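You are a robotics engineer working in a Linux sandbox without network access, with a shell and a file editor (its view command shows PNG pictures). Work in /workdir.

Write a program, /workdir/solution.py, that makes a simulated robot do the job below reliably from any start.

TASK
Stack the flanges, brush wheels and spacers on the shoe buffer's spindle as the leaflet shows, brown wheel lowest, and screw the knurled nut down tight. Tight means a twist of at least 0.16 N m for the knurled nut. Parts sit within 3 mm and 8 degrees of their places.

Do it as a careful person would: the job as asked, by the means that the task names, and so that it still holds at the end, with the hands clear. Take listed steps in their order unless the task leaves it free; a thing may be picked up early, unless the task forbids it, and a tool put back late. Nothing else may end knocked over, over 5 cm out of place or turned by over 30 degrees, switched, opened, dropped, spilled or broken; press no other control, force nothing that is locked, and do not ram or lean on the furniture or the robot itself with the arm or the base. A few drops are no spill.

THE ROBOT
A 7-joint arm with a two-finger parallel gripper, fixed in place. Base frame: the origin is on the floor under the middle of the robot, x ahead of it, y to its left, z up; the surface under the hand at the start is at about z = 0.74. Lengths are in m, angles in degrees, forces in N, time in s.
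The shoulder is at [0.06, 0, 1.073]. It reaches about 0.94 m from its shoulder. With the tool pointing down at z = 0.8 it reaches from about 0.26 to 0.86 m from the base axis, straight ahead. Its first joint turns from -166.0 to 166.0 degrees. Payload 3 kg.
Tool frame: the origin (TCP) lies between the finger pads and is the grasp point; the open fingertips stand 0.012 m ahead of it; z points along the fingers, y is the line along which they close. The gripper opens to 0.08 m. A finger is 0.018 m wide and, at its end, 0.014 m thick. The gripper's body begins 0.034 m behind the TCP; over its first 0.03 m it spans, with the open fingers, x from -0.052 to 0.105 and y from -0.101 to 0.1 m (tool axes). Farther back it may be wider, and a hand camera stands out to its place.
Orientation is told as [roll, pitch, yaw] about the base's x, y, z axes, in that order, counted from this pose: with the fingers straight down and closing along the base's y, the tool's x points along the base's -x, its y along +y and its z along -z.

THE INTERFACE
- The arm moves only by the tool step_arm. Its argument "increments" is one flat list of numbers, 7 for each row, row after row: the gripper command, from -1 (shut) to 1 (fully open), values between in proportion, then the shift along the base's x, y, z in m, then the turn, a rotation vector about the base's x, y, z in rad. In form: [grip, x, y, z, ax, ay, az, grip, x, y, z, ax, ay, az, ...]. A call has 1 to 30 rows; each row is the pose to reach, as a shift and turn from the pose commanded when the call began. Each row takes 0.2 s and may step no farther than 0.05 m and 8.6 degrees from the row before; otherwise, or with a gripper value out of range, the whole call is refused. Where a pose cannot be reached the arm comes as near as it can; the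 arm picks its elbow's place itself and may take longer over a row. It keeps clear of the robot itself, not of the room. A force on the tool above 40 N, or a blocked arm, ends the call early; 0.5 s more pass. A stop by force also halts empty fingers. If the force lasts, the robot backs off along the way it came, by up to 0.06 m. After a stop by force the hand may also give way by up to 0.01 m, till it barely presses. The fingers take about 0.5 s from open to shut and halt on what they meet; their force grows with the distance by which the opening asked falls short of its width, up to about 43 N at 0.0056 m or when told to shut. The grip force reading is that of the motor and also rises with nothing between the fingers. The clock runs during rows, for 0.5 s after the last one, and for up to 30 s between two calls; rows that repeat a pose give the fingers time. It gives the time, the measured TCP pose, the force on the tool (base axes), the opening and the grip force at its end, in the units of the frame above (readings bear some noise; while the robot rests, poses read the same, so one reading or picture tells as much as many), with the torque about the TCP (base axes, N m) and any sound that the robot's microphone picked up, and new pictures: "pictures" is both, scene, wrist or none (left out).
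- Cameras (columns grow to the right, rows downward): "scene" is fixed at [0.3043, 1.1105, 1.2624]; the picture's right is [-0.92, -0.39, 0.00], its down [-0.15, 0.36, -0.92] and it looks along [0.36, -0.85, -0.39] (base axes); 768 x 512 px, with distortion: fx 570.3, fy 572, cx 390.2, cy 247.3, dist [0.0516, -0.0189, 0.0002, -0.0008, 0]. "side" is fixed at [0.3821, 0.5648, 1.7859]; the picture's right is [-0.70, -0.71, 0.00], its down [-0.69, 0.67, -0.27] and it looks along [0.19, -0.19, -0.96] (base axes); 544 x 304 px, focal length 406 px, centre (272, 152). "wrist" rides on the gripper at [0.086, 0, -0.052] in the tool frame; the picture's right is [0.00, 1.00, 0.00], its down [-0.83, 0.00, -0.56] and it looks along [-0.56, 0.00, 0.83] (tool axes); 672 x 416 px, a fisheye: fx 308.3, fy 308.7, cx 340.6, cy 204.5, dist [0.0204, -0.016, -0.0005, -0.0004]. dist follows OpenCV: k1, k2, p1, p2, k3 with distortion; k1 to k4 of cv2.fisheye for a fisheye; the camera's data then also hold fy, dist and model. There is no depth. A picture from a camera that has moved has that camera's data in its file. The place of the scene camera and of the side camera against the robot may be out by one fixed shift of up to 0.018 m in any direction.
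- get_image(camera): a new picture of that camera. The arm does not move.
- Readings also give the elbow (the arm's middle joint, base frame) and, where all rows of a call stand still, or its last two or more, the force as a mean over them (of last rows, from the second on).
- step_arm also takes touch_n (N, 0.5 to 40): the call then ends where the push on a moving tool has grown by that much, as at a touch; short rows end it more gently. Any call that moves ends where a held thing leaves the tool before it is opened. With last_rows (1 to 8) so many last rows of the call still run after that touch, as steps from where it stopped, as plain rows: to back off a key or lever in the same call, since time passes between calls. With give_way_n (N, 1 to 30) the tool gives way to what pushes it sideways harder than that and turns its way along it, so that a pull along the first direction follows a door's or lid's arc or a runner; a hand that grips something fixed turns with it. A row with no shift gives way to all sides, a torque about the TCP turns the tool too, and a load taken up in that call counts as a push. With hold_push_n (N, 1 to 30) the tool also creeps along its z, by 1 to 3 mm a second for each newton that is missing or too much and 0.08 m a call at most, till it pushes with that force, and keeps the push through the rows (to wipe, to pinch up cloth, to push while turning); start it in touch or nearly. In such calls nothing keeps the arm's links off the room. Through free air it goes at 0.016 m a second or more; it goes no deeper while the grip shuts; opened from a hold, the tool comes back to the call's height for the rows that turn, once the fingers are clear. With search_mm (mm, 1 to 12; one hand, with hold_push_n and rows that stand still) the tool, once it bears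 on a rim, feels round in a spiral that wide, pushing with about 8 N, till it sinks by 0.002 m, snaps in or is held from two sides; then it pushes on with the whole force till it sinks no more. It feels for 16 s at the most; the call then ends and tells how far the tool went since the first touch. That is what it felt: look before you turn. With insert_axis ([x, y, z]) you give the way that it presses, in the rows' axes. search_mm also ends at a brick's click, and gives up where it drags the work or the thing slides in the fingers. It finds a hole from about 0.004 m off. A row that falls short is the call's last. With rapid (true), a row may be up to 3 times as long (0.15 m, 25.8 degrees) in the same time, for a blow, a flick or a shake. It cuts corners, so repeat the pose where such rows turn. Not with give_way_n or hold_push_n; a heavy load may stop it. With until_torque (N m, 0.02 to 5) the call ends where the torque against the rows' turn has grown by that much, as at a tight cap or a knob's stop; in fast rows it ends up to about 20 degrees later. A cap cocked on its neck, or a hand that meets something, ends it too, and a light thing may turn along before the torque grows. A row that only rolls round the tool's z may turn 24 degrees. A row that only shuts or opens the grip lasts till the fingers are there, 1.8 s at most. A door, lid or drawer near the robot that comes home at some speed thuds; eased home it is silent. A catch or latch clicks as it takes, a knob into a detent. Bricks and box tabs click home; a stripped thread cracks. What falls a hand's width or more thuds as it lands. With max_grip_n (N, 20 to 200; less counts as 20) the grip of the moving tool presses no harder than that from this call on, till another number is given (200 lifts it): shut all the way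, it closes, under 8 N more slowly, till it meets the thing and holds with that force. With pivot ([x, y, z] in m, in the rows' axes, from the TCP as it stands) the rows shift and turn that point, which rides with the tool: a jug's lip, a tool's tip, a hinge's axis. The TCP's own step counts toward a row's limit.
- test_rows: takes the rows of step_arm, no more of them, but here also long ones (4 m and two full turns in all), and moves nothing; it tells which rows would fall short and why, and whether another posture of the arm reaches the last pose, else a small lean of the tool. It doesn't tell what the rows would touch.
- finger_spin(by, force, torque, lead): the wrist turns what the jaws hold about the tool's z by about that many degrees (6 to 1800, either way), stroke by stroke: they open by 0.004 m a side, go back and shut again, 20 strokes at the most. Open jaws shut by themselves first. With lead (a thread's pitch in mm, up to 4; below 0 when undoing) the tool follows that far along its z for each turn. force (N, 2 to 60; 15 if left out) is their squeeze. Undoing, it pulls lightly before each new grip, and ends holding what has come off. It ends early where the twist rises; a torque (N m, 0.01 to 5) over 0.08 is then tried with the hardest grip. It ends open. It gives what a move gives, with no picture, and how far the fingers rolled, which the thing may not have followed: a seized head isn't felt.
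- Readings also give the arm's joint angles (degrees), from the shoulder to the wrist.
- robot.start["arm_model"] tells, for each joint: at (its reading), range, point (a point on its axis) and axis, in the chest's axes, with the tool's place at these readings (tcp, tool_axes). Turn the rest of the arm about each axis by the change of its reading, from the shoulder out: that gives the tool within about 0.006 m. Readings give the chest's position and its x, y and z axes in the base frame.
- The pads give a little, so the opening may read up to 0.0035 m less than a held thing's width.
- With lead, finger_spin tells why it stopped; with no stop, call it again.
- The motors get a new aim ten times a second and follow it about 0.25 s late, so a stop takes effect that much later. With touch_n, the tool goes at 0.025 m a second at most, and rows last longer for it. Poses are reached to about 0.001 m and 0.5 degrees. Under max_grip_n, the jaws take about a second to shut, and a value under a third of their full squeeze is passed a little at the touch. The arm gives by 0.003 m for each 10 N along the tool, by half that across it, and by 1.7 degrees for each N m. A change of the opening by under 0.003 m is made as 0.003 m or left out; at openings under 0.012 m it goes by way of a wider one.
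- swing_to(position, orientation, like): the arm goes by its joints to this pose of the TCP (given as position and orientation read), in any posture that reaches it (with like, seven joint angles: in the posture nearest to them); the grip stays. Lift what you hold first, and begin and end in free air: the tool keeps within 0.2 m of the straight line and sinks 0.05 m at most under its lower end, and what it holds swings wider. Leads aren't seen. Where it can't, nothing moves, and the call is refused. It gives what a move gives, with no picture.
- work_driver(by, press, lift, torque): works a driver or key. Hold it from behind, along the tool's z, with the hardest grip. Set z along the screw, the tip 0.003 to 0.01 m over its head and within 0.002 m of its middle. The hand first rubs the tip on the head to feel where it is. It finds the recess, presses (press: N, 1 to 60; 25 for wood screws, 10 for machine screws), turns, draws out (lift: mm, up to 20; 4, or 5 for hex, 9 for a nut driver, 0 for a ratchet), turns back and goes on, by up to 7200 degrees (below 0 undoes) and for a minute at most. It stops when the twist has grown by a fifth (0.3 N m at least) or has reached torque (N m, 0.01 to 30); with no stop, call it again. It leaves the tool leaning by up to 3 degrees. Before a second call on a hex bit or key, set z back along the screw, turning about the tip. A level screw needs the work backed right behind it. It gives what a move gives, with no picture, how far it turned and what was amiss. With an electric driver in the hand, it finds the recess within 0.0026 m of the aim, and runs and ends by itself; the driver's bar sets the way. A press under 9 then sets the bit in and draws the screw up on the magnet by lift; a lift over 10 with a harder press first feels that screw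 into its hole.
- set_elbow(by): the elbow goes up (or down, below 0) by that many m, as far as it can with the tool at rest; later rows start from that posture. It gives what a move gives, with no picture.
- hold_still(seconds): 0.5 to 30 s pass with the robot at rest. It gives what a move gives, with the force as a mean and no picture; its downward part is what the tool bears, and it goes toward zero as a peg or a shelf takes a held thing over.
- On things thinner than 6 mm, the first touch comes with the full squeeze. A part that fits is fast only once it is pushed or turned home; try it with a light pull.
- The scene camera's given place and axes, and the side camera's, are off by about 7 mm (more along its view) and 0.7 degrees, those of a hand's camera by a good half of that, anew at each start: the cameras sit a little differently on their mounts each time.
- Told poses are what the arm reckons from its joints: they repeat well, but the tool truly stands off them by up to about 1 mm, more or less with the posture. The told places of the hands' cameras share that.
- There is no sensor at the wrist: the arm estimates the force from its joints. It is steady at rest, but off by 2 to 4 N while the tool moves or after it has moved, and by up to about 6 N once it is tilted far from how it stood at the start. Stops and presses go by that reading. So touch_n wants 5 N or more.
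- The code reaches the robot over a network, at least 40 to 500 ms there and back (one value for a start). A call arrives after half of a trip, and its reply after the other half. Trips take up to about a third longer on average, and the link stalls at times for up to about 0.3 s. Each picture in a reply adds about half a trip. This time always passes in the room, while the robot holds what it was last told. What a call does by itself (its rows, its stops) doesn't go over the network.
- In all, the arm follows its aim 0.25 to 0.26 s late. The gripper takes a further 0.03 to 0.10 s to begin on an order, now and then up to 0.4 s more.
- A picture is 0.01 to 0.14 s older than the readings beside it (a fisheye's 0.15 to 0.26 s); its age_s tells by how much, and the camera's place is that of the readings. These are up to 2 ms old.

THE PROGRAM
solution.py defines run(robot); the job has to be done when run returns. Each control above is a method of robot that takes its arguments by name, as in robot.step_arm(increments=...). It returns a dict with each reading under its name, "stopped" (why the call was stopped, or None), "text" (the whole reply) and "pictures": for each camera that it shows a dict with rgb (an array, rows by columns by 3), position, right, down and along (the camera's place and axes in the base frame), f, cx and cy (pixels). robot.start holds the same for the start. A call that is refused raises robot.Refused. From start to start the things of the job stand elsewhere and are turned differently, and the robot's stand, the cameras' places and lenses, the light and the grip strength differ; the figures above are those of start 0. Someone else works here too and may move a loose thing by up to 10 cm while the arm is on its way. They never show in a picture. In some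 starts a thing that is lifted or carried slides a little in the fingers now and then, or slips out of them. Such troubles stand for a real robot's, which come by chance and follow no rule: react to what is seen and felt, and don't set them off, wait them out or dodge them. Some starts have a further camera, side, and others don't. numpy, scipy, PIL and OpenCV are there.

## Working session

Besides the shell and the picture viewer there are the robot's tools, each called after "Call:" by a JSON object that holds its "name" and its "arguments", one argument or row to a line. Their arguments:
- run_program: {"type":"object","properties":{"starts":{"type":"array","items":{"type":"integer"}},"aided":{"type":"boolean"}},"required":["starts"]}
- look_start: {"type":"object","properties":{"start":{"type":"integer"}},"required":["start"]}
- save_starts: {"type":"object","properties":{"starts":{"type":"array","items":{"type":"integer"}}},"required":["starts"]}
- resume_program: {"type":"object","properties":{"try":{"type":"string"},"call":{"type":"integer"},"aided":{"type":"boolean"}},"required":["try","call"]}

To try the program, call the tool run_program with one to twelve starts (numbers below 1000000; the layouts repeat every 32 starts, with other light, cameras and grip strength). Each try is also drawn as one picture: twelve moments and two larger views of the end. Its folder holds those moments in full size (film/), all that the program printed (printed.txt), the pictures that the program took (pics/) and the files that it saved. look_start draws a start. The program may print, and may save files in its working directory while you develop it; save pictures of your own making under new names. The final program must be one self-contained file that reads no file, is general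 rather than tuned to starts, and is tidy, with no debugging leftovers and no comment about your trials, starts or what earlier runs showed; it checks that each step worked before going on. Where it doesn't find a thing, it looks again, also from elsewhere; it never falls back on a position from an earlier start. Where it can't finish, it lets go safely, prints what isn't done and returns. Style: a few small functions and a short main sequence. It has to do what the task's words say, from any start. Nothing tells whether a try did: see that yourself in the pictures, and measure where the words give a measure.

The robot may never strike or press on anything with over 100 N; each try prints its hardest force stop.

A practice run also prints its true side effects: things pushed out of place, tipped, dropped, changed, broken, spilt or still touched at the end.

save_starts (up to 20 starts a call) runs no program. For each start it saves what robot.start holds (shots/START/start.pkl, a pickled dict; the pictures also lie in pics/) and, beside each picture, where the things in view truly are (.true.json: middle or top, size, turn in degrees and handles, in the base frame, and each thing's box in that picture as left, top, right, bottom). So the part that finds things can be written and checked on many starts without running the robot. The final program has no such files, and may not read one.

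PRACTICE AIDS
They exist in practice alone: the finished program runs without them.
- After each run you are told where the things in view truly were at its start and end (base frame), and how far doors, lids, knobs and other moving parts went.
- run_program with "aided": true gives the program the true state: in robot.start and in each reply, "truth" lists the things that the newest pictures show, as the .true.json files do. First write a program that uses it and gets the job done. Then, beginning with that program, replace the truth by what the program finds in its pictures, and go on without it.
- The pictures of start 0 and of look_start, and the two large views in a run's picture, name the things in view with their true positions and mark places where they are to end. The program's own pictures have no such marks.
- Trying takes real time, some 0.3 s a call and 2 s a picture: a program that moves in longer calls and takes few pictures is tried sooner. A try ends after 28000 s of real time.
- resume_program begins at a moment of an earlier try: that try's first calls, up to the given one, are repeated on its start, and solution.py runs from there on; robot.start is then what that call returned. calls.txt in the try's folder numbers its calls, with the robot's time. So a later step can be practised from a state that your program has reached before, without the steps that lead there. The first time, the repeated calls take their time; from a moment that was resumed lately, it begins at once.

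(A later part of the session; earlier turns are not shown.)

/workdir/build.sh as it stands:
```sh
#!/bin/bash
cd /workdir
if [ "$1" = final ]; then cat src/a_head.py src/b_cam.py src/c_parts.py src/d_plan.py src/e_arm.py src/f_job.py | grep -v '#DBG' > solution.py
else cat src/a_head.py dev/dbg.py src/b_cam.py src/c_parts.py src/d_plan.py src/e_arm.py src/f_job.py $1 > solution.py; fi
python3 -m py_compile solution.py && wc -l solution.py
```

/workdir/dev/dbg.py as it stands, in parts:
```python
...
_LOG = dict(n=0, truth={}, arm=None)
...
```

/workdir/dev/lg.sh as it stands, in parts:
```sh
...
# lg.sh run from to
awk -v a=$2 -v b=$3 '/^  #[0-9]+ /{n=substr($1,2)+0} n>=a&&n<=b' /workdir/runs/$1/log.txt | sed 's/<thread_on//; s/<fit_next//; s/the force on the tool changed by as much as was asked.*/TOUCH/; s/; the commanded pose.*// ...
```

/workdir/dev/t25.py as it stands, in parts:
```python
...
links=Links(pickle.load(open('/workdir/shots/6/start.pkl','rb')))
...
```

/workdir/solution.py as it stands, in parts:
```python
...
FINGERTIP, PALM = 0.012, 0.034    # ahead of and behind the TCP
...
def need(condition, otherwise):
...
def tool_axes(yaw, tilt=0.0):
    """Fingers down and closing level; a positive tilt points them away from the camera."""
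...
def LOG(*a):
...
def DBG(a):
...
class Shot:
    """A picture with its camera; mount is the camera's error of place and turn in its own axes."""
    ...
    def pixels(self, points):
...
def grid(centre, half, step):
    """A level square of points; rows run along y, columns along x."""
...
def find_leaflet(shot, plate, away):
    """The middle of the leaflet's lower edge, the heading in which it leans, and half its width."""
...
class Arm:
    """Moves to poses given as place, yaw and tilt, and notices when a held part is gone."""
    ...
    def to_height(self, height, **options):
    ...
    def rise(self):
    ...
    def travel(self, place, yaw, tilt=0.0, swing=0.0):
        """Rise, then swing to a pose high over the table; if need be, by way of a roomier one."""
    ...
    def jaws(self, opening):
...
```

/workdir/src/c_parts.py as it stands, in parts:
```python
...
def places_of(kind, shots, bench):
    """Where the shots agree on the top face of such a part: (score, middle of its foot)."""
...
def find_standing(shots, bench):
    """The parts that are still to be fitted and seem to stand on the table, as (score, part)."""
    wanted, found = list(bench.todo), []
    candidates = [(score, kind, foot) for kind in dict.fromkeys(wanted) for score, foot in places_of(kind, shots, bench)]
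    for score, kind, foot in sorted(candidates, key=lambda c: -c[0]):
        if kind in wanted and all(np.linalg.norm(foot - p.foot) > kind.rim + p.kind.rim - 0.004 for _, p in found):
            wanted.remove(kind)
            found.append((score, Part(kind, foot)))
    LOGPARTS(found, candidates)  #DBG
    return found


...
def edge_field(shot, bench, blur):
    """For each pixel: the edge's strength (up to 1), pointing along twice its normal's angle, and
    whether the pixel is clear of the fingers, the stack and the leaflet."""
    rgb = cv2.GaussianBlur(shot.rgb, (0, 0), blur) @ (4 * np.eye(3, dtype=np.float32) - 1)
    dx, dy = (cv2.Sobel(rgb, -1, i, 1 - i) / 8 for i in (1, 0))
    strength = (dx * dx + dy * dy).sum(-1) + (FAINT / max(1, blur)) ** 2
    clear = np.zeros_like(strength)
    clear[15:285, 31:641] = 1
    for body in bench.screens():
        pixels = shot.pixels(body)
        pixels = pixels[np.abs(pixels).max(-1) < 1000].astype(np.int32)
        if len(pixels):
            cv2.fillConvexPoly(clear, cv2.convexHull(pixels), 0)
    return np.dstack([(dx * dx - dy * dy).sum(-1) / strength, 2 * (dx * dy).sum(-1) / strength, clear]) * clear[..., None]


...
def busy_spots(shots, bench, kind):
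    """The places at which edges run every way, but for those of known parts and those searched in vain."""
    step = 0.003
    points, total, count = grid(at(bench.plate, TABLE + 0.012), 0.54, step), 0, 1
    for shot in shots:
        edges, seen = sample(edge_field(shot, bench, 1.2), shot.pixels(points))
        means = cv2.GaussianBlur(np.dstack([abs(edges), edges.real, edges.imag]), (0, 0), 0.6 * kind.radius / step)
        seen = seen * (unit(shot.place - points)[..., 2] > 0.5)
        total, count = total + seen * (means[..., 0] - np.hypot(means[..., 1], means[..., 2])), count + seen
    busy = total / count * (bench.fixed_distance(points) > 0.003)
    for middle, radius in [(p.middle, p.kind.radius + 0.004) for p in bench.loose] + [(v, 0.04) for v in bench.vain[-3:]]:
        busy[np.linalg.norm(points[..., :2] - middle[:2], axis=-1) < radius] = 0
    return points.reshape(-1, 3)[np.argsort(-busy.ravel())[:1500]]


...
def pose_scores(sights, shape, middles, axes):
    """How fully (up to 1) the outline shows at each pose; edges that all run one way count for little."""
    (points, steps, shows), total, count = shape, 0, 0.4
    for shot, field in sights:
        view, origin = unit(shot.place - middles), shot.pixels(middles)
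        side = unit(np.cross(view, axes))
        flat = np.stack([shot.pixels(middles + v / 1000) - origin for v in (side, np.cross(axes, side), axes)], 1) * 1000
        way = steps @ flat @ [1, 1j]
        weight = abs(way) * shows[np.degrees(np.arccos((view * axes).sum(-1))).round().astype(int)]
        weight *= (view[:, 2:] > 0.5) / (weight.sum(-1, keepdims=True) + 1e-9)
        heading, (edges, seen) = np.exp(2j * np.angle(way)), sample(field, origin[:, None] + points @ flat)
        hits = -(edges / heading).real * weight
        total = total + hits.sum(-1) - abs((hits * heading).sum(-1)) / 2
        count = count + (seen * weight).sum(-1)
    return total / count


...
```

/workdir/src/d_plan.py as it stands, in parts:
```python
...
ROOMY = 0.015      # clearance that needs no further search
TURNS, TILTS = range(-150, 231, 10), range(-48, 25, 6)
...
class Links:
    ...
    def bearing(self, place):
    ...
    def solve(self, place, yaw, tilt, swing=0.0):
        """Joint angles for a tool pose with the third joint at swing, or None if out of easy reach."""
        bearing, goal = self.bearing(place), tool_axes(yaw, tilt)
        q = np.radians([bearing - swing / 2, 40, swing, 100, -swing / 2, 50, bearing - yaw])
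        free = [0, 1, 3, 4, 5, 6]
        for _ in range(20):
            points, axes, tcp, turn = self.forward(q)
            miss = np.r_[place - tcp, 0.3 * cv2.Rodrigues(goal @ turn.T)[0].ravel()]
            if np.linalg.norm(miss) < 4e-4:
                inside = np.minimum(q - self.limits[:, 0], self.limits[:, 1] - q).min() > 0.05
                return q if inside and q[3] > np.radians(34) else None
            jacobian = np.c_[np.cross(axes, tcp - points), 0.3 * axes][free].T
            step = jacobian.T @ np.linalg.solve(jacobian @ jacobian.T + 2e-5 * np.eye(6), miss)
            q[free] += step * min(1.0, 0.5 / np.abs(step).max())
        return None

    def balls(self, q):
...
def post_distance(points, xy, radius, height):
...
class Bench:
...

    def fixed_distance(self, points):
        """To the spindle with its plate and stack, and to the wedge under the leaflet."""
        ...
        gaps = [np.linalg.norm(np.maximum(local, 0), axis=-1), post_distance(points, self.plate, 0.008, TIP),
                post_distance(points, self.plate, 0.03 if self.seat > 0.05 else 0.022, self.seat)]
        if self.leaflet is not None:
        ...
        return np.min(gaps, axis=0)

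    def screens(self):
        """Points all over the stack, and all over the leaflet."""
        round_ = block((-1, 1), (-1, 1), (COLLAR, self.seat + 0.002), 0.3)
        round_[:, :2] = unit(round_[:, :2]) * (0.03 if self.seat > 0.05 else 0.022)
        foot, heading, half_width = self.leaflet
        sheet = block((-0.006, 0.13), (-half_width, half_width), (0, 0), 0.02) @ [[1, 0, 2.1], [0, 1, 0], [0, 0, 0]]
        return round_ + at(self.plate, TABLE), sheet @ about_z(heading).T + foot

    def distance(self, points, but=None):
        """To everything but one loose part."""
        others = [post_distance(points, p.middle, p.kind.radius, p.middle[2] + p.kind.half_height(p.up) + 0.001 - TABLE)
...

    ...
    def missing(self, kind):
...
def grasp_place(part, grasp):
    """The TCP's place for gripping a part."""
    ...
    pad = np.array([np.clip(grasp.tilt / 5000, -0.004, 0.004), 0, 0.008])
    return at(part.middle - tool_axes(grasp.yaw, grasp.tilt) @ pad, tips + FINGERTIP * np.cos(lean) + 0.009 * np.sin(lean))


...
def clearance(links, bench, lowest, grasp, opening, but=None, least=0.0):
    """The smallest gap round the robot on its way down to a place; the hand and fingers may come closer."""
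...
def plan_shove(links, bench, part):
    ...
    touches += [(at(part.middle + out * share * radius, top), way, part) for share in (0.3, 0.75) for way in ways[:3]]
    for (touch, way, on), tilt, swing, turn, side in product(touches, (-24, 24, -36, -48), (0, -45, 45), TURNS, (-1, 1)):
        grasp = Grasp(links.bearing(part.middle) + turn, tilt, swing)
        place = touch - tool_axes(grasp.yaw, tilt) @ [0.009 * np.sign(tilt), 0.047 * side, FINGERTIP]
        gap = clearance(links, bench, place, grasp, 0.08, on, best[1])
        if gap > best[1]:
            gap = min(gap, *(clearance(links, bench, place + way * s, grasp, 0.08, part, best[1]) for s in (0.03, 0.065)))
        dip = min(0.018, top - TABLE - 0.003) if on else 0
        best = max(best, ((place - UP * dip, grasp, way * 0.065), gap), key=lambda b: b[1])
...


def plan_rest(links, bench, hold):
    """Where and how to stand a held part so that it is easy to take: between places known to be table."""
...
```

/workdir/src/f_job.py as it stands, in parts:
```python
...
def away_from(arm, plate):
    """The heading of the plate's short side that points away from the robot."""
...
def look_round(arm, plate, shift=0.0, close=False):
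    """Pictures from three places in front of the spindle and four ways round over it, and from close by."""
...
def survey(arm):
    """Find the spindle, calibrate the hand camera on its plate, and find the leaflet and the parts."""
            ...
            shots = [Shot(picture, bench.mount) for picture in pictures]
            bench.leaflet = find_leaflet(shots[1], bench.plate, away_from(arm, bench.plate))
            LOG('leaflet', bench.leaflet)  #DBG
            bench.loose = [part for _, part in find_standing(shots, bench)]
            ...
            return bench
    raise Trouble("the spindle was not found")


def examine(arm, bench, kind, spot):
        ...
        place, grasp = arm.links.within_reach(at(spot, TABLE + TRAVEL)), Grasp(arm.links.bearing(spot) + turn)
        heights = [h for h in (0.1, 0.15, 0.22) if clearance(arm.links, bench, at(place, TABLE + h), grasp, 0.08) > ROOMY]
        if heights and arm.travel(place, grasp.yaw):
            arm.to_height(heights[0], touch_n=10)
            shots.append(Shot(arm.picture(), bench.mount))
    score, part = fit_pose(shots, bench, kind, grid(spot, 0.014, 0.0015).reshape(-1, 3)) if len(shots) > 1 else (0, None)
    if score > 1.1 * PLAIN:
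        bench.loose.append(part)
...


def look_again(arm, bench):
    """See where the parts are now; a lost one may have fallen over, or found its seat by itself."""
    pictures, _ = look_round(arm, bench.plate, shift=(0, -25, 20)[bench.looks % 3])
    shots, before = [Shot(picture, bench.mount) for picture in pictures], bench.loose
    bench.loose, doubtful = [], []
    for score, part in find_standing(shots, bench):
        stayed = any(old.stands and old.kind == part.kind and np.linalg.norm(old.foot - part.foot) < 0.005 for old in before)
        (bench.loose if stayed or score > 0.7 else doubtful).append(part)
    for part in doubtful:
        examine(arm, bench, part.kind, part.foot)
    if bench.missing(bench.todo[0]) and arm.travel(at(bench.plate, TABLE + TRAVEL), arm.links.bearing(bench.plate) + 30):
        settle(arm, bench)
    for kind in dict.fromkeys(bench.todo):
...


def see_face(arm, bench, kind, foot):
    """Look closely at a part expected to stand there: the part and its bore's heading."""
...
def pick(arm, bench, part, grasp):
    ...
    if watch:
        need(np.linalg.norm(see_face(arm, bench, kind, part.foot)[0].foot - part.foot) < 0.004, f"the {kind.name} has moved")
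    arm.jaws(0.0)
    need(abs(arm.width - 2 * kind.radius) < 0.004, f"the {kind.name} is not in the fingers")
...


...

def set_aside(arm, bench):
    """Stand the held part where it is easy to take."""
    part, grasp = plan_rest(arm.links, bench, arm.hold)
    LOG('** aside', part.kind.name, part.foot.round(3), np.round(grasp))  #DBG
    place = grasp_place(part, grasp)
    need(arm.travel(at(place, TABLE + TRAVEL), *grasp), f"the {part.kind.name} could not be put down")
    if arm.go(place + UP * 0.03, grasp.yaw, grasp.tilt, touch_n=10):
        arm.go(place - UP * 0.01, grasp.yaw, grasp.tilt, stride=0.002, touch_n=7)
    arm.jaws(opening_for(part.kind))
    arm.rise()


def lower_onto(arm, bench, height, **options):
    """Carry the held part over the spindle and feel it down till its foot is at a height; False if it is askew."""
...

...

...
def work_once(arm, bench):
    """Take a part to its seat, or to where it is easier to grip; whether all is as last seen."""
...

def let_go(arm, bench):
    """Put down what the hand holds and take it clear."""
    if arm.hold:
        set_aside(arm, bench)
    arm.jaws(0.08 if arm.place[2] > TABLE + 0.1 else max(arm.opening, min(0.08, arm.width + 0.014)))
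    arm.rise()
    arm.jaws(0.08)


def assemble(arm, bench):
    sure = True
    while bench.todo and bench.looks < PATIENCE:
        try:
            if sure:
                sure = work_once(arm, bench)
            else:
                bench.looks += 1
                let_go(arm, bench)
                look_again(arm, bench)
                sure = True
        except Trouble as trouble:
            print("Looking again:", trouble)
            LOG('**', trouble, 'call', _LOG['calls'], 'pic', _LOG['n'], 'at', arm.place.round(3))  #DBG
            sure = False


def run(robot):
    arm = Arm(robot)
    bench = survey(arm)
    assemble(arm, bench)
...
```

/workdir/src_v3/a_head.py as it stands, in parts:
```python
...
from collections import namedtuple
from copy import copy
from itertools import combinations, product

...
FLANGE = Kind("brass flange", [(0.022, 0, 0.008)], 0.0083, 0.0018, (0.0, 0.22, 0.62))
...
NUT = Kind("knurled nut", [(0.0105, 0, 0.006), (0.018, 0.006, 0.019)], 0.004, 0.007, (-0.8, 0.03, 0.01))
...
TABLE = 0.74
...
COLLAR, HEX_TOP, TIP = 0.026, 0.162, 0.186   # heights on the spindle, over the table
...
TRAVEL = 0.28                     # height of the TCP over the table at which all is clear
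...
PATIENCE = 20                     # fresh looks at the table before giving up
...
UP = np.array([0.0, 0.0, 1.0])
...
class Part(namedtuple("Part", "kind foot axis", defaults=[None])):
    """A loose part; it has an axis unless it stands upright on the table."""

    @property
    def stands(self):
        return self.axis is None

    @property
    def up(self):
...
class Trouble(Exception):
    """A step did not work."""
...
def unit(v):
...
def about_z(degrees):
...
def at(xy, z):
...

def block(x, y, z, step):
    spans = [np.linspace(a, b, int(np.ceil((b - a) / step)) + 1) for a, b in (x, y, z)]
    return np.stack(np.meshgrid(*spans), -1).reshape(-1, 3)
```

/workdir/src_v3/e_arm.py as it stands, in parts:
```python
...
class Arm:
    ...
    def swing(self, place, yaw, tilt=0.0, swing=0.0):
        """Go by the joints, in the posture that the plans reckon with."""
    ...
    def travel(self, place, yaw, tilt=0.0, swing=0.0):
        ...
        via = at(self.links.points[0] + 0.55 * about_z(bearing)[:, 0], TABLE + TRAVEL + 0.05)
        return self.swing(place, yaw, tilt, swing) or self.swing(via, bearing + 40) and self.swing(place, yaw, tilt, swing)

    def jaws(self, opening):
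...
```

```bash
cd /workdir && grep -E '^\*\* |^   fit|^   held|^   face|^   part' runs/019_start7/log.txt | cut -c1-170; grep -E 'set_aside|<pick' runs/019_start7/log.txt | sed 's/the force on the tool changed by as much as was asked.*/TOUCH/; s/; the commanded pose.*//; s/q=\[[^]]*\]//' | cut -c1-170 | head -14
```

```text
** the knurled nut is not to be seen call 2 pic 0 at [0.579 0.466 0.961]
   fit knurled nut 7 0.40 [0.6532 0.3346 0.7547] [ 48. 163.] true c=[0.65, 0.336, 0.757] z=[0.734, 0.781] yaw=58.0 tilt=90
   fit knurled nut 6 0.34 [0.6517 0.3349 0.7589] [ 94. -32.] true c=[0.65, 0.336, 0.757] z=[0.734, 0.781] yaw=58.0 tilt=90
**   now [('knurle', [0.652, 0.335, 0.759], np.float64(94.0))] [('knurle', [0.65, 0.336, 0.757], 90)] missing []
** pick knurled nut [0.641 0.342 0.76 ] [-31. -48.   0.] 0.029
   held [ 4.5  0.8 17. ]
** aside knurled nut [0.481 0.358 0.74 ] [70. 24.  0.]
   part knurled nut [0.4821 0.3616 0.74  ] 0.54 true c=[0.483, 0.361, 0.749] z=[0.74, 0.759] yaw=-136.0 tilt=0
   fit knurled nut 6 0.38 [0.4826 0.3612 0.7525] [  4. -90.] true c=[0.483, 0.361, 0.749] z=[0.74, 0.759] yaw=-136.0 tilt=0
**   now [] [] missing []
** pick knurled nut [0.483 0.361 0.74 ] [71.  0.  0.] 0.067
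   face [0.4824 0.3609 0.759 ] [-0.0002 -0.0002  0.019 ] 0.53 True true c=[0.483, 0.361, 0.749] z=[0.74, 0.759] yaw=-136.0 tilt=0
   face [0.4824 0.3614 0.759 ] [0.     0.0005 0.019 ] 0.49 True true c=[0.483, 0.361, 0.749] z=[0.74, 0.759] yaw=-136.0 tilt=0
   face [0.4824 0.3617 0.759 ] [0.     0.0007 0.019 ] 0.41 True true c=[0.483, 0.361, 0.75] z=[0.74, 0.759] yaw=-136.0 tilt=0
   held [-1.1  0.3 18.9]
  #46 692 jaws<pick<work_once p=[0.6528, 0.3347, 0.8405] y=-140.5 t=-0.0 F=[0.1, 0.0, 0.6] Tz=0.09 w=0.0499 g=0  
  #48 702 swing<travel<pick p=[0.6546, 0.3333, 1.0201] y=-30.7 t=-47.8 F=[0.5, -0.7, 1.0] Tz=0.13 w=0.0499 g=0  
  #49 710 go<pick<work_once p=[0.654, 0.3331, 0.8372] y=-30.2 t=-48.2 F=[-1.1, -0.1, 0.2] Tz=0.07 w=0.0499 g=0  
  #50 711 go<pick<work_once p=[0.6548, 0.3334, 0.8232] y=-30.6 t=-48.2 F=[-1.2, 0.4, 0.3] Tz=0.21 w=0.0499 g=0  
  #51 714 go<pick<work_once p=[0.6543, 0.3329, 0.7678] y=-30.6 t=-47.8 F=[-1.7, -0.4, 1.0] Tz=0.11 w=0.0499 g=0  
  #52 716 jaws<pick<work_once p=[0.6542, 0.3329, 0.7678] y=-30.6 t=-47.8 F=[-1.6, -0.3, 1.1] Tz=0.12 w=0.0341 g=44  
  #54 724 swing<travel<set_aside p=[0.4809, 0.3584, 1.0197] y=70.5 t=23.8 F=[-0.1, 0.7, 0.4] Tz=0.03 w=0.0339 g=44  
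  #55 734 go<set_aside<let_go p=[0.481, 0.3584, 0.7924] y=70.5 t=24.1 F=[0.2, 0.5, -0.5] Tz=0.04 w=0.0339 g=44  
  #56 738 go<set_aside<let_go p=[0.4817, 0.3588, 0.7624] y=70.1 t=24.2 F=[-0.1, -0.6, -0.2] Tz=0.05 w=0.0339 g=43  stopped in row 18: TOUCH
  #57 739 jaws<set_aside<let_go p=[0.4816, 0.3583, 0.7623] y=70.1 t=24.2 F=[-0.5, -0.1, -0.4] Tz=0.03 w=0.0499 g=0  
  #98 856 jaws<pick<work_once p=[0.4823, 0.3612, 0.8905] y=-129.4 t=0.2 F=[0.1, -0.4, -0.7] Tz=0.08 w=0.0499 g=0  
  #100 863 swing<travel<pick p=[0.483, 0.3611, 1.0203] y=70.5 t=-0.1 F=[0.7, 0.0, 0.3] Tz=0.05 w=0.0499 g=0  
  #101 872 go<pick<work_once p=[0.4825, 0.361, 0.8292] y=70.6 t=-0.1 F=[0.9, 0.0, -0.4] Tz=0.13 w=0.0499 g=0  
  #103 874 go<pick<work_once p=[0.4822, 0.3611, 0.8133] y=70.6 t=-0.1 F=[0.1, 0.2, -0.2] Tz=0.07 w=0.0499 g=0  
```

```bash
cd /workdir && cat > dev/x_flip.py <<'E'
_fit = fit_pose; _flip = [True]
def fit_pose(shots, bench, kind, spots):
    score, part = _fit(shots, bench, kind, spots)
    if any(t['name'] == NUT.name and t['tilt'] > 150 for t in _LOG['truth']): _flip[0] = False
    if _flip[0] and not part.stands:
        part = Part(kind, part.middle + part.axis * kind.waist, -part.axis)
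    return score, part
E
cat dev/x_res.py dev/x_flip.py > /tmp/x.py; ./build.sh /tmp/x.py
```

```text
1090 solution.py
```

Call:
{"name": "resume_program", "arguments": {
  "try": "010_start7",
  "call": 236,
  "aided": true
}}

```text
start 7: the program ran to its end; ended at 1268 s after 189 calls; force stops 0; side effects: none; picture: runs/020_start7/film.png
truly, at the start (base frame, m): brass flange middle [0.481, 0.358, 0.744], turned -173.0 degrees; brown brush wheel middle [0.855, 0.26, 0.758], turned 148.0 degrees; spacer middle [0.667, 0.369, 0.745], turned -129.0 degrees; black brush wheel middle [0.391, 0.675, 0.758], turned -177.0 degrees; spacer middle [0.408, 0.579, 0.745], turned -61.0 degrees; cream wool wheel middle [0.498, 0.622, 0.758], turned -100.0 degrees; brass flange middle [0.632, 0.285, 0.744], turned -180.0 degrees; knurled nut middle [0.702, 0.533, 0.749], turned 171.0 degrees
truly, at the end (base frame, m): brass flange middle [0.579, 0.467, 0.77], turned -171.0 degrees; brown brush wheel middle [0.58, 0.466, 0.792], turned 135.0 degrees; spacer middle [0.58, 0.466, 0.815], turned -131.0 degrees; black brush wheel middle [0.58, 0.467, 0.838], turned 134.0 degrees; spacer middle [0.58, 0.467, 0.861], turned -80.0 degrees; cream wool wheel middle [0.58, 0.467, 0.884], turned -104.0 degrees; brass flange middle [0.58, 0.467, 0.906], turned -165.0 degrees; knurled nut middle [0.58, 0.467, 0.92], turned 159.0 degrees; leaflet middle [0.765, 0.72, 0.873], turned -48.0 degrees
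Looking again: the knurled nut is not to be seen
  now [('knurle', [0.652, 0.335, 0.759], np.float64(86.0))] [('knurle', [0.65, 0.336, 0.757], 90)] missing []
  now [('knurle', [0.462, 0.458, 0.747], np.float64(179.0))] [('knurle', [0.457, 0.459, 0.754], 162)] missing []
  now [] [] missing []
The nut stands a twist of 0.60 N m
Not fitted: []
```

```bash
cd /workdir && grep -E '^\*\* |^   fit|^   held|^   face|^   part|^   height' runs/020_start7/log.txt | cut -c1-170; grep -E 'set_aside|<pick' runs/020_start7/log.txt | sed 's/the force on the tool changed by as much as was asked.*/TOUCH/; s/; the commanded pose.*//; s/q=\[[^]]*\]//' | cut -c1-150 | sed -n 9,22p
```

```text
** the knurled nut is not to be seen call 2 pic 0 at [0.579 0.466 0.961]
   height knurled nut [0.5796 0.4666 0.91  ] dz -4 score 0.15 true c=[0.65, 0.336, 0.757] z=[0.734, 0.781] yaw=58.0 tilt=90
   fit knurled nut 7 0.40 [0.6545 0.3339 0.755 ] [ 54. 157.] true c=[0.65, 0.336, 0.757] z=[0.734, 0.781] yaw=58.0 tilt=90
   fit knurled nut 6 0.33 [0.6516 0.3348 0.7589] [ 94. -33.] true c=[0.65, 0.336, 0.757] z=[0.734, 0.781] yaw=58.0 tilt=90
**   now [('knurle', [0.652, 0.335, 0.759], np.float64(86.0))] [('knurle', [0.65, 0.336, 0.757], 90)] missing []
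** pick knurled nut [0.662 0.328 0.758] [-31.  24.   0.] 0.023
   held [-7.2 -0.3 13.9]
** aside knurled nut [0.451 0.463 0.74 ] [150. -48.   0.]
   height knurled nut [0.5796 0.4666 0.91  ] dz -4 score 0.15 true c=[0.457, 0.459, 0.754] z=[0.738, 0.771] yaw=-179.0 tilt=162
   fit knurled nut 7 0.73 [0.4616 0.4586 0.7465] [177.  46.] true c=[0.457, 0.459, 0.754] z=[0.738, 0.771] yaw=-179.0 tilt=162
   fit knurled nut 6 0.60 [0.4616 0.4584 0.7472] [ 179. -170.] true c=[0.457, 0.459, 0.754] z=[0.738, 0.771] yaw=-179.0 tilt=162
**   now [('knurle', [0.462, 0.458, 0.747], np.float64(179.0))] [('knurle', [0.457, 0.459, 0.754], 162)] missing []
** pick knurled nut [0.462 0.458 0.76 ] [ 9. 24.  0.] 0.024
   held [-1.5 -0.3 -2.8]
** aside knurled nut [0.451 0.463 0.74 ] [150. -48.   0.]
   part knurled nut [0.4259 0.4691 0.74  ] 0.63 true c=[0.426, 0.469, 0.749] z=[0.74, 0.759] yaw=169.0 tilt=0
   fit knurled nut 6 0.42 [0.4266 0.469  0.7524] [  6. 173.] true c=[0.426, 0.469, 0.749] z=[0.74, 0.759] yaw=169.0 tilt=0
**   now [] [] missing []
** pick knurled nut [0.427 0.469 0.74 ] [82.  0.  0.] 0.029
   face [0.4264 0.4692 0.759 ] [-0.0002  0.0002  0.019 ] 0.53 True true c=[0.426, 0.469, 0.749] z=[0.74, 0.759] yaw=169.0 tilt=0
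   face [0.4261 0.4685 0.759 ] [-0.0002 -0.0007  0.019 ] 0.49 True true c=[0.426, 0.469, 0.749] z=[0.74, 0.759] yaw=169.0 tilt=0
   face [0.4251 0.4687 0.759 ] [-0.0012 -0.0005  0.019 ] 0.41 True true c=[0.426, 0.469, 0.75] z=[0.74, 0.759] yaw=169.0 tilt=0
   held [ 0.9  0.4 19.1]
   height knurled nut [0.5789 0.4668 0.9478] dz -0 score 0.40 true c=[0.579, 0.467, 0.957] z=[0.948, 0.967] yaw=159.0 tilt=1
   height knurled nut [0.5796 0.4666 0.91  ] dz 8 score 0.62 true c=[0.58, 0.467, 0.928] z=[0.918, 0.937] yaw=159.0 tilt=0
   height knurled nut [0.5796 0.4666 0.91  ] dz 0 score 0.55 true c=[0.58, 0.467, 0.92] z=[0.911, 0.93] yaw=159.0 tilt=0
  #56 739 go<set_aside<let_go p=[0.4483, 0.4641, 0.7548] y=150.1 t=-48.0 F=[-0.3, -1.0, 3.1] Tz=-0.09 w=0.0341 g=43  stopped in row 21: TOUCH
  #57 741 jaws<set_aside<let_go p=[0.4484, 0.4641, 0.7548] y=150.0 t=-48.0 F=[0.2, -0.8, 2.0] Tz=-0.08 w=0.0499 g=0  
  #102 875 jaws<pick<work_once p=[0.4618, 0.4581, 0.8404] y=-121.2 t=0.2 F=[0.3, -0.9, 0.4] Tz=0.07 w=0.0499 g=0  
  #104 884 swing<travel<pick p=[0.4619, 0.4585, 1.0196] y=8.9 t=24.0 F=[-0.1, 0.1, 1.6] Tz=0.09 w=0.0499 g=0  
  #105 893 go<pick<work_once p=[0.4621, 0.4578, 0.8273] y=8.9 t=24.0 F=[-0.4, -0.4, 0.3] Tz=0.02 w=0.0499 g=0  
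  #106 894 go<pick<work_once p=[0.4624, 0.4589, 0.8114] y=8.5 t=24.0 F=[-0.2, 0.3, 0.1] Tz=0.03 w=0.0499 g=0  
  #107 898 go<pick<work_once p=[0.4614, 0.4592, 0.7565] y=8.9 t=24.0 F=[-1.2, -0.5, 1.4] Tz=0.05 w=0.0499 g=0  
  #108 899 jaws<pick<work_once p=[0.4617, 0.4587, 0.7565] y=8.9 t=24.0 F=[-1.5, -0.4, 1.0] Tz=-0.03 w=0.0345 g=44  
  #110 907 swing<travel<set_aside p=[0.4481, 0.4645, 1.0199] y=149.5 t=-47.9 F=[0.0, 0.2, 1.3] Tz=-0.09 w=0.0345 g=44  
  #111 917 go<set_aside<let_go p=[0.449, 0.4642, 0.7918] y=150.0 t=-48.1 F=[-0.3, -1.4, 2.0] Tz=0.08 w=0.0345 g=44  
  #112 922 go<set_aside<let_go p=[0.4485, 0.464, 0.7617] y=150.0 t=-48.1 F=[-0.3, -0.4, 2.4] Tz=0.04 w=0.0345 g=44  stopped in row 19: TOUCH
  #113 923 jaws<set_aside<let_go p=[0.4485, 0.464, 0.7617] y=150.0 t=-48.2 F=[-0.1, -0.3, 2.1] Tz=0.02 w=0.0495 g=0  
  #154 1043 jaws<pick<work_once p=[0.4258, 0.4685, 0.8399] y=-118.0 t=0.1 F=[-0.3, 0.1, 1.6] Tz=0.06 w=0.0495 g=0  
  #156 1050 swing<travel<pick p=[0.4268, 0.4689, 1.0195] y=82.1 t=-0.1 F=[-0.4, 0.0, -0.5] Tz=0.13 w=0.0495 g=0  
```

```bash
cd /workdir && python3 - <<'E'
def sub(p,*pairs):
    s=open(p).read()
    for a,b in pairs:
        assert s.count(a)==1,(p,a,s.count(a))
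        s=s.replace(a,b)
    open(p,'w').write(s)
def between(p,a,b):
    s=open(p).read(); return s[s.index(a):s.index(b) if b else None]
f='src/f_job.py'
sub(f,(between(f,'def set_aside','def lower_onto'),'''def set_aside(arm, bench):
    """Stand the held part where it is easy to take, or else where it came from."""
    for part, grasp in (plan_rest(arm.links, bench, arm.hold), arm.hold[:2]):
        LOG('** aside', part.kind.name, part.foot.round(3), np.round(grasp))  #DBG
        place = grasp_place(part, grasp)
        if arm.travel(at(place, TABLE + TRAVEL), *grasp):
            break
    if arm.to_height(place[2] - TABLE + 0.03, touch_n=10):
        arm.to_height(place[2] - TABLE - 0.01, stride=0.002, touch_n=7)


'''),(between(f,'def let_go',None),'''def let_go(arm, bench):
    """Put down what the hand holds and take the hand clear."""
    if arm.hold:
        with suppress(Trouble):
            set_aside(arm, bench)
    if arm.opening < 0.08:
        arm.jaws(max(arm.opening, min(0.08, arm.width + 0.014)))
    arm.rise()
    arm.jaws(0.08)


def run(robot):
    arm = Arm(robot)
    bench, sure = survey(arm), True
    if bench is None:
        print("Nothing is done: the spindle was not found")
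        return
    while bench.todo and bench.looks < PATIENCE:
        try:
            if not sure:
                look_again(arm, bench)
            sure = work_once(arm, bench)
        except (Trouble, robot.Refused) as trouble:
            print("Looking again:", trouble)
            LOG('**', trouble, 'call', _LOG['calls'], 'pic', _LOG['n'], 'at', arm.place.round(3))  #DBG
            sure = False
        let_go(arm, bench)
    print("Not done: " + ", ".join(kind.name for kind in bench.todo) if bench.todo else "All is stacked and tight")
'''),
('''    raise Trouble("the spindle was not found")
''','''    return None
'''),
('''            bench.leaflet = find_leaflet(shots[1], bench.plate, away_from(arm, bench.plate))
''','''            sheets = (find_leaflet(shots[n], bench.plate, away_from(arm, bench.plate)) for n in (1, 0, 2))
            bench.leaflet = next(filter(None, sheets), None)
'''),
('''    pictures, _ = look_round(arm, bench.plate, shift=(0, -25, 20)[bench.looks % 3])
''','''    bench.looks += 1
    pictures, _ = look_round(arm, bench.plate, shift=(0, -25, 20)[bench.looks % 3])
'''),
('''        stayed = any(old.stands and old.kind == part.kind and np.linalg.norm(old.foot - part.foot) < 0.005 for old in before)
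''','''        stayed = any(old.kind == part.kind and np.linalg.norm(old.foot - part.foot) < 0.005 for old in before)
'''),
('''    shots, before = [Shot(picture, bench.mount) for picture in pictures], bench.loose
''','''    shots, before = [Shot(picture, bench.mount) for picture in pictures], [p for p in bench.loose if p.stands]
'''))
sub('src/a_head.py',('from copy import copy\n','from contextlib import suppress\nfrom copy import copy\n'),('z])\n\n\n\ndef block','z])\n\n\ndef block'))
d='src/d_plan.py'
sub(d,(between(d,'    def screens','    def distance'),'''    def screens(self):
        """Points all over the stack, and all over the leaflet."""
        ring = unit(block((-1, 1), (-1, 1), (0, 0), 0.3)) * self.girth
        yield np.vstack([at(self.plate, TABLE + height) + ring for height in (COLLAR, self.seat + 0.002)])
        if self.leaflet is not None:
            foot, heading, half_width = self.leaflet
            sheet = block((-0.006, 0.13), (-half_width, half_width), (0, 0), 0.02)
            yield foot + (sheet + 2.1 * sheet[:, :1] * UP) @ about_z(heading).T

'''),
('post_distance(points, self.plate, 0.03 if self.seat > 0.05 else 0.022, self.seat)]','post_distance(points, self.plate, self.girth, self.seat)]'),
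('    def fixed_distance(self, points):','''    @property
    def girth(self):
        return 0.03 if self.seat > COLLAR + 2 * FLANGE.height else FLANGE.radius

    def fixed_distance(self, points):'''))
E
for f in src/*.py; do [ -n "$(tail -c1 $f)" ] && echo >> $f; done; ./build.sh final; awk 'length>120{print FILENAME": "FNR": "length}' solution.py | tr '\n' ' '; python3 -m pyflakes solution.py 2>&1 | head; grep -nE 'LOG|SAY|DBG|TRUE' solution.py; grep -n -B3 -A1 '^# ------' solution.py | head -60
```

```text
1018 solution.py
solution.py: 328: 121 solution.py: 351: 122 solution.py: 369: 122 solution.py: 397: 121 solution.py: 570: 123 solution.py: 628: 121 solution.py: 633: 122 solution.py: 728: 123 solution.py: 792: 122 solution.py: 796: 121 solution.py: 814: 121 solution.py: 858: 125 
python3.13: No module named pyflakes
75-        raise Trouble(otherwise)
76-
77-
78:# ---------------------------------------------------------------- geometry
79-
--
107-    spans = [np.linspace(a, b, int(np.ceil((b - a) / step)) + 1) for a, b in (x, y, z)]
108-    return np.stack(np.meshgrid(*spans), -1).reshape(-1, 3)
109-
110:# ---------------------------------------------------------------- pictures
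111-
--
333-    return found
334-
335-
336:# ---------------------------------------------------------------- parts that have fallen
337-
--
430-        part = Part(kind, at(part.middle, TABLE))
431-    return score, part
432-
433:# ---------------------------------------------------------------- planning
434-
--
666-            return yaw
667-    return None
668-
669:# ---------------------------------------------------------------- moving
670-
--
739-        reply = self.robot.get_image(camera="wrist")
740-        return reply["pictures"]["wrist"]
741-
742:# ---------------------------------------------------------------- looking
743-
--
842-    return see_height(arm, bench, bench.todo[0], at(bench.plate, TABLE + bench.seat), -0.012, 0.018, 1.5 * PLAIN)
843-
844-
845:# ---------------------------------------------------------------- handling
846-
--
959-    return True
960-
961-
962:# ---------------------------------------------------------------- the job
963-
```

```bash
cd /workdir && python3 - <<'E'
def sub(p,*pairs):
    s=open(p).read()
    for a,b in pairs:
        assert s.count(a)==1,(p,a,s.count(a))
        s=s.replace(a,b)
    open(p,'w').write(s)
sub('src/c_parts.py',
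('''    wanted, found = list(bench.todo), []
    candidates = [(score, kind, foot) for kind in dict.fromkeys(wanted) for score, foot in places_of(kind, shots, bench)]
''','''    wanted, found = list(bench.todo), []
    candidates = [(score, kind, foot) for kind in dict.fromkeys(wanted)
                  for score, foot in places_of(kind, shots, bench)]
'''),
('''    return np.dstack([(dx * dx - dy * dy).sum(-1) / strength, 2 * (dx * dy).sum(-1) / strength, clear]) * clear[..., None]
''','''    return np.dstack([(dx * dx - dy * dy).sum(-1), 2 * (dx * dy).sum(-1), strength]) * (clear / strength)[..., None]
'''),
('''    for middle, radius in [(p.middle, p.kind.radius + 0.004) for p in bench.loose] + [(v, 0.04) for v in bench.vain[-3:]]:
''','''    known = [(part.middle, part.kind.radius + 0.004) for part in bench.loose]
    for middle, radius in known + [(spot, 0.04) for spot in bench.vain[-3:]]:
'''),
('''        flat = np.stack([shot.pixels(middles + v / 1000) - origin for v in (side, np.cross(axes, side), axes)], 1) * 1000
''','''        frame = side, np.cross(axes, side), axes
        flat = np.stack([shot.pixels(middles + v / 1000) - origin for v in frame], 1) * 1000
'''))
sub('src/d_plan.py',
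('''    return at(part.middle - tool_axes(grasp.yaw, grasp.tilt) @ pad, tips + FINGERTIP * np.cos(lean) + 0.009 * np.sin(lean))
''','''    height = tips + FINGERTIP * np.cos(lean) + 0.009 * np.sin(lean)
    return at(part.middle - tool_axes(grasp.yaw, grasp.tilt) @ pad, height)
'''),
('''    for (touch, way, on), tilt, swing, turn, side in product(touches, (-24, 24, -36, -48), (0, -45, 45), TURNS, (-1, 1)):
''','''    for (touch, way, on), tilt, swing, turn, side in product(touches, (-24, 24, -36, -48), (0, -45, 45),
                                                             TURNS, (-1, 1)):
'''),
('''        if gap > best[1]:
            gap = min(gap, *(clearance(links, bench, place + way * s, grasp, 0.08, part, best[1]) for s in (0.03, 0.065)))
''','''        for gone in (0.03, 0.065) if gap > best[1] else ():
            gap = min(gap, clearance(links, bench, place + way * gone, grasp, 0.08, part, best[1]))
'''))
sub('src/e_arm.py',
('''        return self.swing(place, yaw, tilt, swing) or self.swing(via, bearing + 40) and self.swing(place, yaw, tilt, swing)
''','''        goal = place, yaw, tilt, swing
        return self.swing(*goal) or self.swing(via, bearing + 40) and self.swing(*goal)
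'''))
sub('src/f_job.py',
('''        heights = [h for h in (0.1, 0.15, 0.22) if clearance(arm.links, bench, at(place, TABLE + h), grasp, 0.08) > ROOMY]
''','''        heights = [height for height in (0.1, 0.15, 0.22)
                   if clearance(arm.links, bench, at(place, TABLE + height), grasp, 0.08) > ROOMY]
'''),
('''    score, part = fit_pose(shots, bench, kind, grid(spot, 0.014, 0.0015).reshape(-1, 3)) if len(shots) > 1 else (0, None)
''','''    spots = grid(spot, 0.014, 0.0015).reshape(-1, 3)
    score, part = fit_pose(shots, bench, kind, spots) if len(shots) > 1 else (0, None)
'''),
('''    if bench.missing(bench.todo[0]) and arm.travel(at(bench.plate, TABLE + TRAVEL), arm.links.bearing(bench.plate) + 30):
''','''    over_spindle = at(bench.plate, TABLE + TRAVEL)
    if bench.missing(bench.todo[0]) and arm.travel(over_spindle, arm.links.bearing(over_spindle) + 30):
'''),
('''        need(np.linalg.norm(see_face(arm, bench, kind, part.foot)[0].foot - part.foot) < 0.004, f"the {kind.name} has moved")
''','''        moved = see_face(arm, bench, kind, part.foot)[0].foot - part.foot
        need(np.linalg.norm(moved) < 0.004, f"the {kind.name} has moved")
'''))
for f in ('b_cam','d_plan','e_arm','f_job'):
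    p='src/%s.py'%f; s=open(p).read(); open(p,'w').write('\n\n'+s.lstrip('\n'))
p='src/c_parts.py'; s=open(p).read(); open(p,'w').write('\n\n'+s.lstrip('\n'))
E
./build.sh final; awk 'length>120{print FNR": "length}' solution.py | tr '\n' ' '; python3 - <<'E'
import ast,re,collections
s=open('/workdir/solution.py').read(); t=ast.parse(s)
names=collections.Counter(re.findall(r'[A-Za-z_]\w*',s))
defs=[n.name for n in ast.walk(t) if isinstance(n,(ast.FunctionDef,ast.ClassDef))]+[x.id for n in ast.walk(t) if isinstance(n,ast.Assign) for tg in n.targets for x in ast.walk(tg) if isinstance(x,ast.Name)]+[a.name for n in ast.walk(t) if isinstance(n,(ast.ImportFrom,)) for a in n.names]
print('unused',[d for d in set(defs) if names[d]<2])
import symtable,builtins
g={x.get_name() for x in symtable.symtable(s,'s','exec').get_symbols() if x.is_assigned() or x.is_imported() or x.is_namespace()}
def walk(tb):
    for x in tb.get_symbols():
        if x.is_global() and x.get_name() not in g and not hasattr(builtins,x.get_name()): print('undefined',tb.get_name(),x.get_name())
    for c in tb.get_children(): walk(c)
walk(symtable.symtable(s,'s','exec'))
print(re.findall(r'\n\n\n\n+|[^\n]\n\n?(?:def|class) \w+',s))
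E
python3 dev/t24.py | head -3; python3 dev/t25.py | head -2; ./build.sh
```

```text
1033 solution.py
unused []
['y\n\ndef unit', 's\n\nclass Shot', '\n\n\n\n', 'n\n\ndef edge_field', 'g\n\nclass Arm', 'g\n\ndef away_from', 'g\n\ndef pick', 'b\n\ndef next_part']
014_start6 71    fit knurled nut 4 0.32 [0.5918 0.3023 0.7653] [15. 44.]  3
014_start6 83    fit knurled nut 4 0.33 [0.5912 0.3021 0.7668] [ 18. 136.]  3
014_start6 107    fit knurled nut 4 0.30 [0.5919 0.3034 0.7643] [  9. -13.]  3
(0.592, 0.302, 0.765) [array([0.64 , 0.318, 0.773]), array([ 89.58, -48.  ,   0.  ]), array([-0.037,  0.053,  0.   ])] 2.7
(0.591, 0.333, 0.756) [array([0.596, 0.352, 0.766]), array([122.091, -48.   ,   0.   ]), array([0.063, 0.015, 0.   ])] 2.1
1092 solution.py
```

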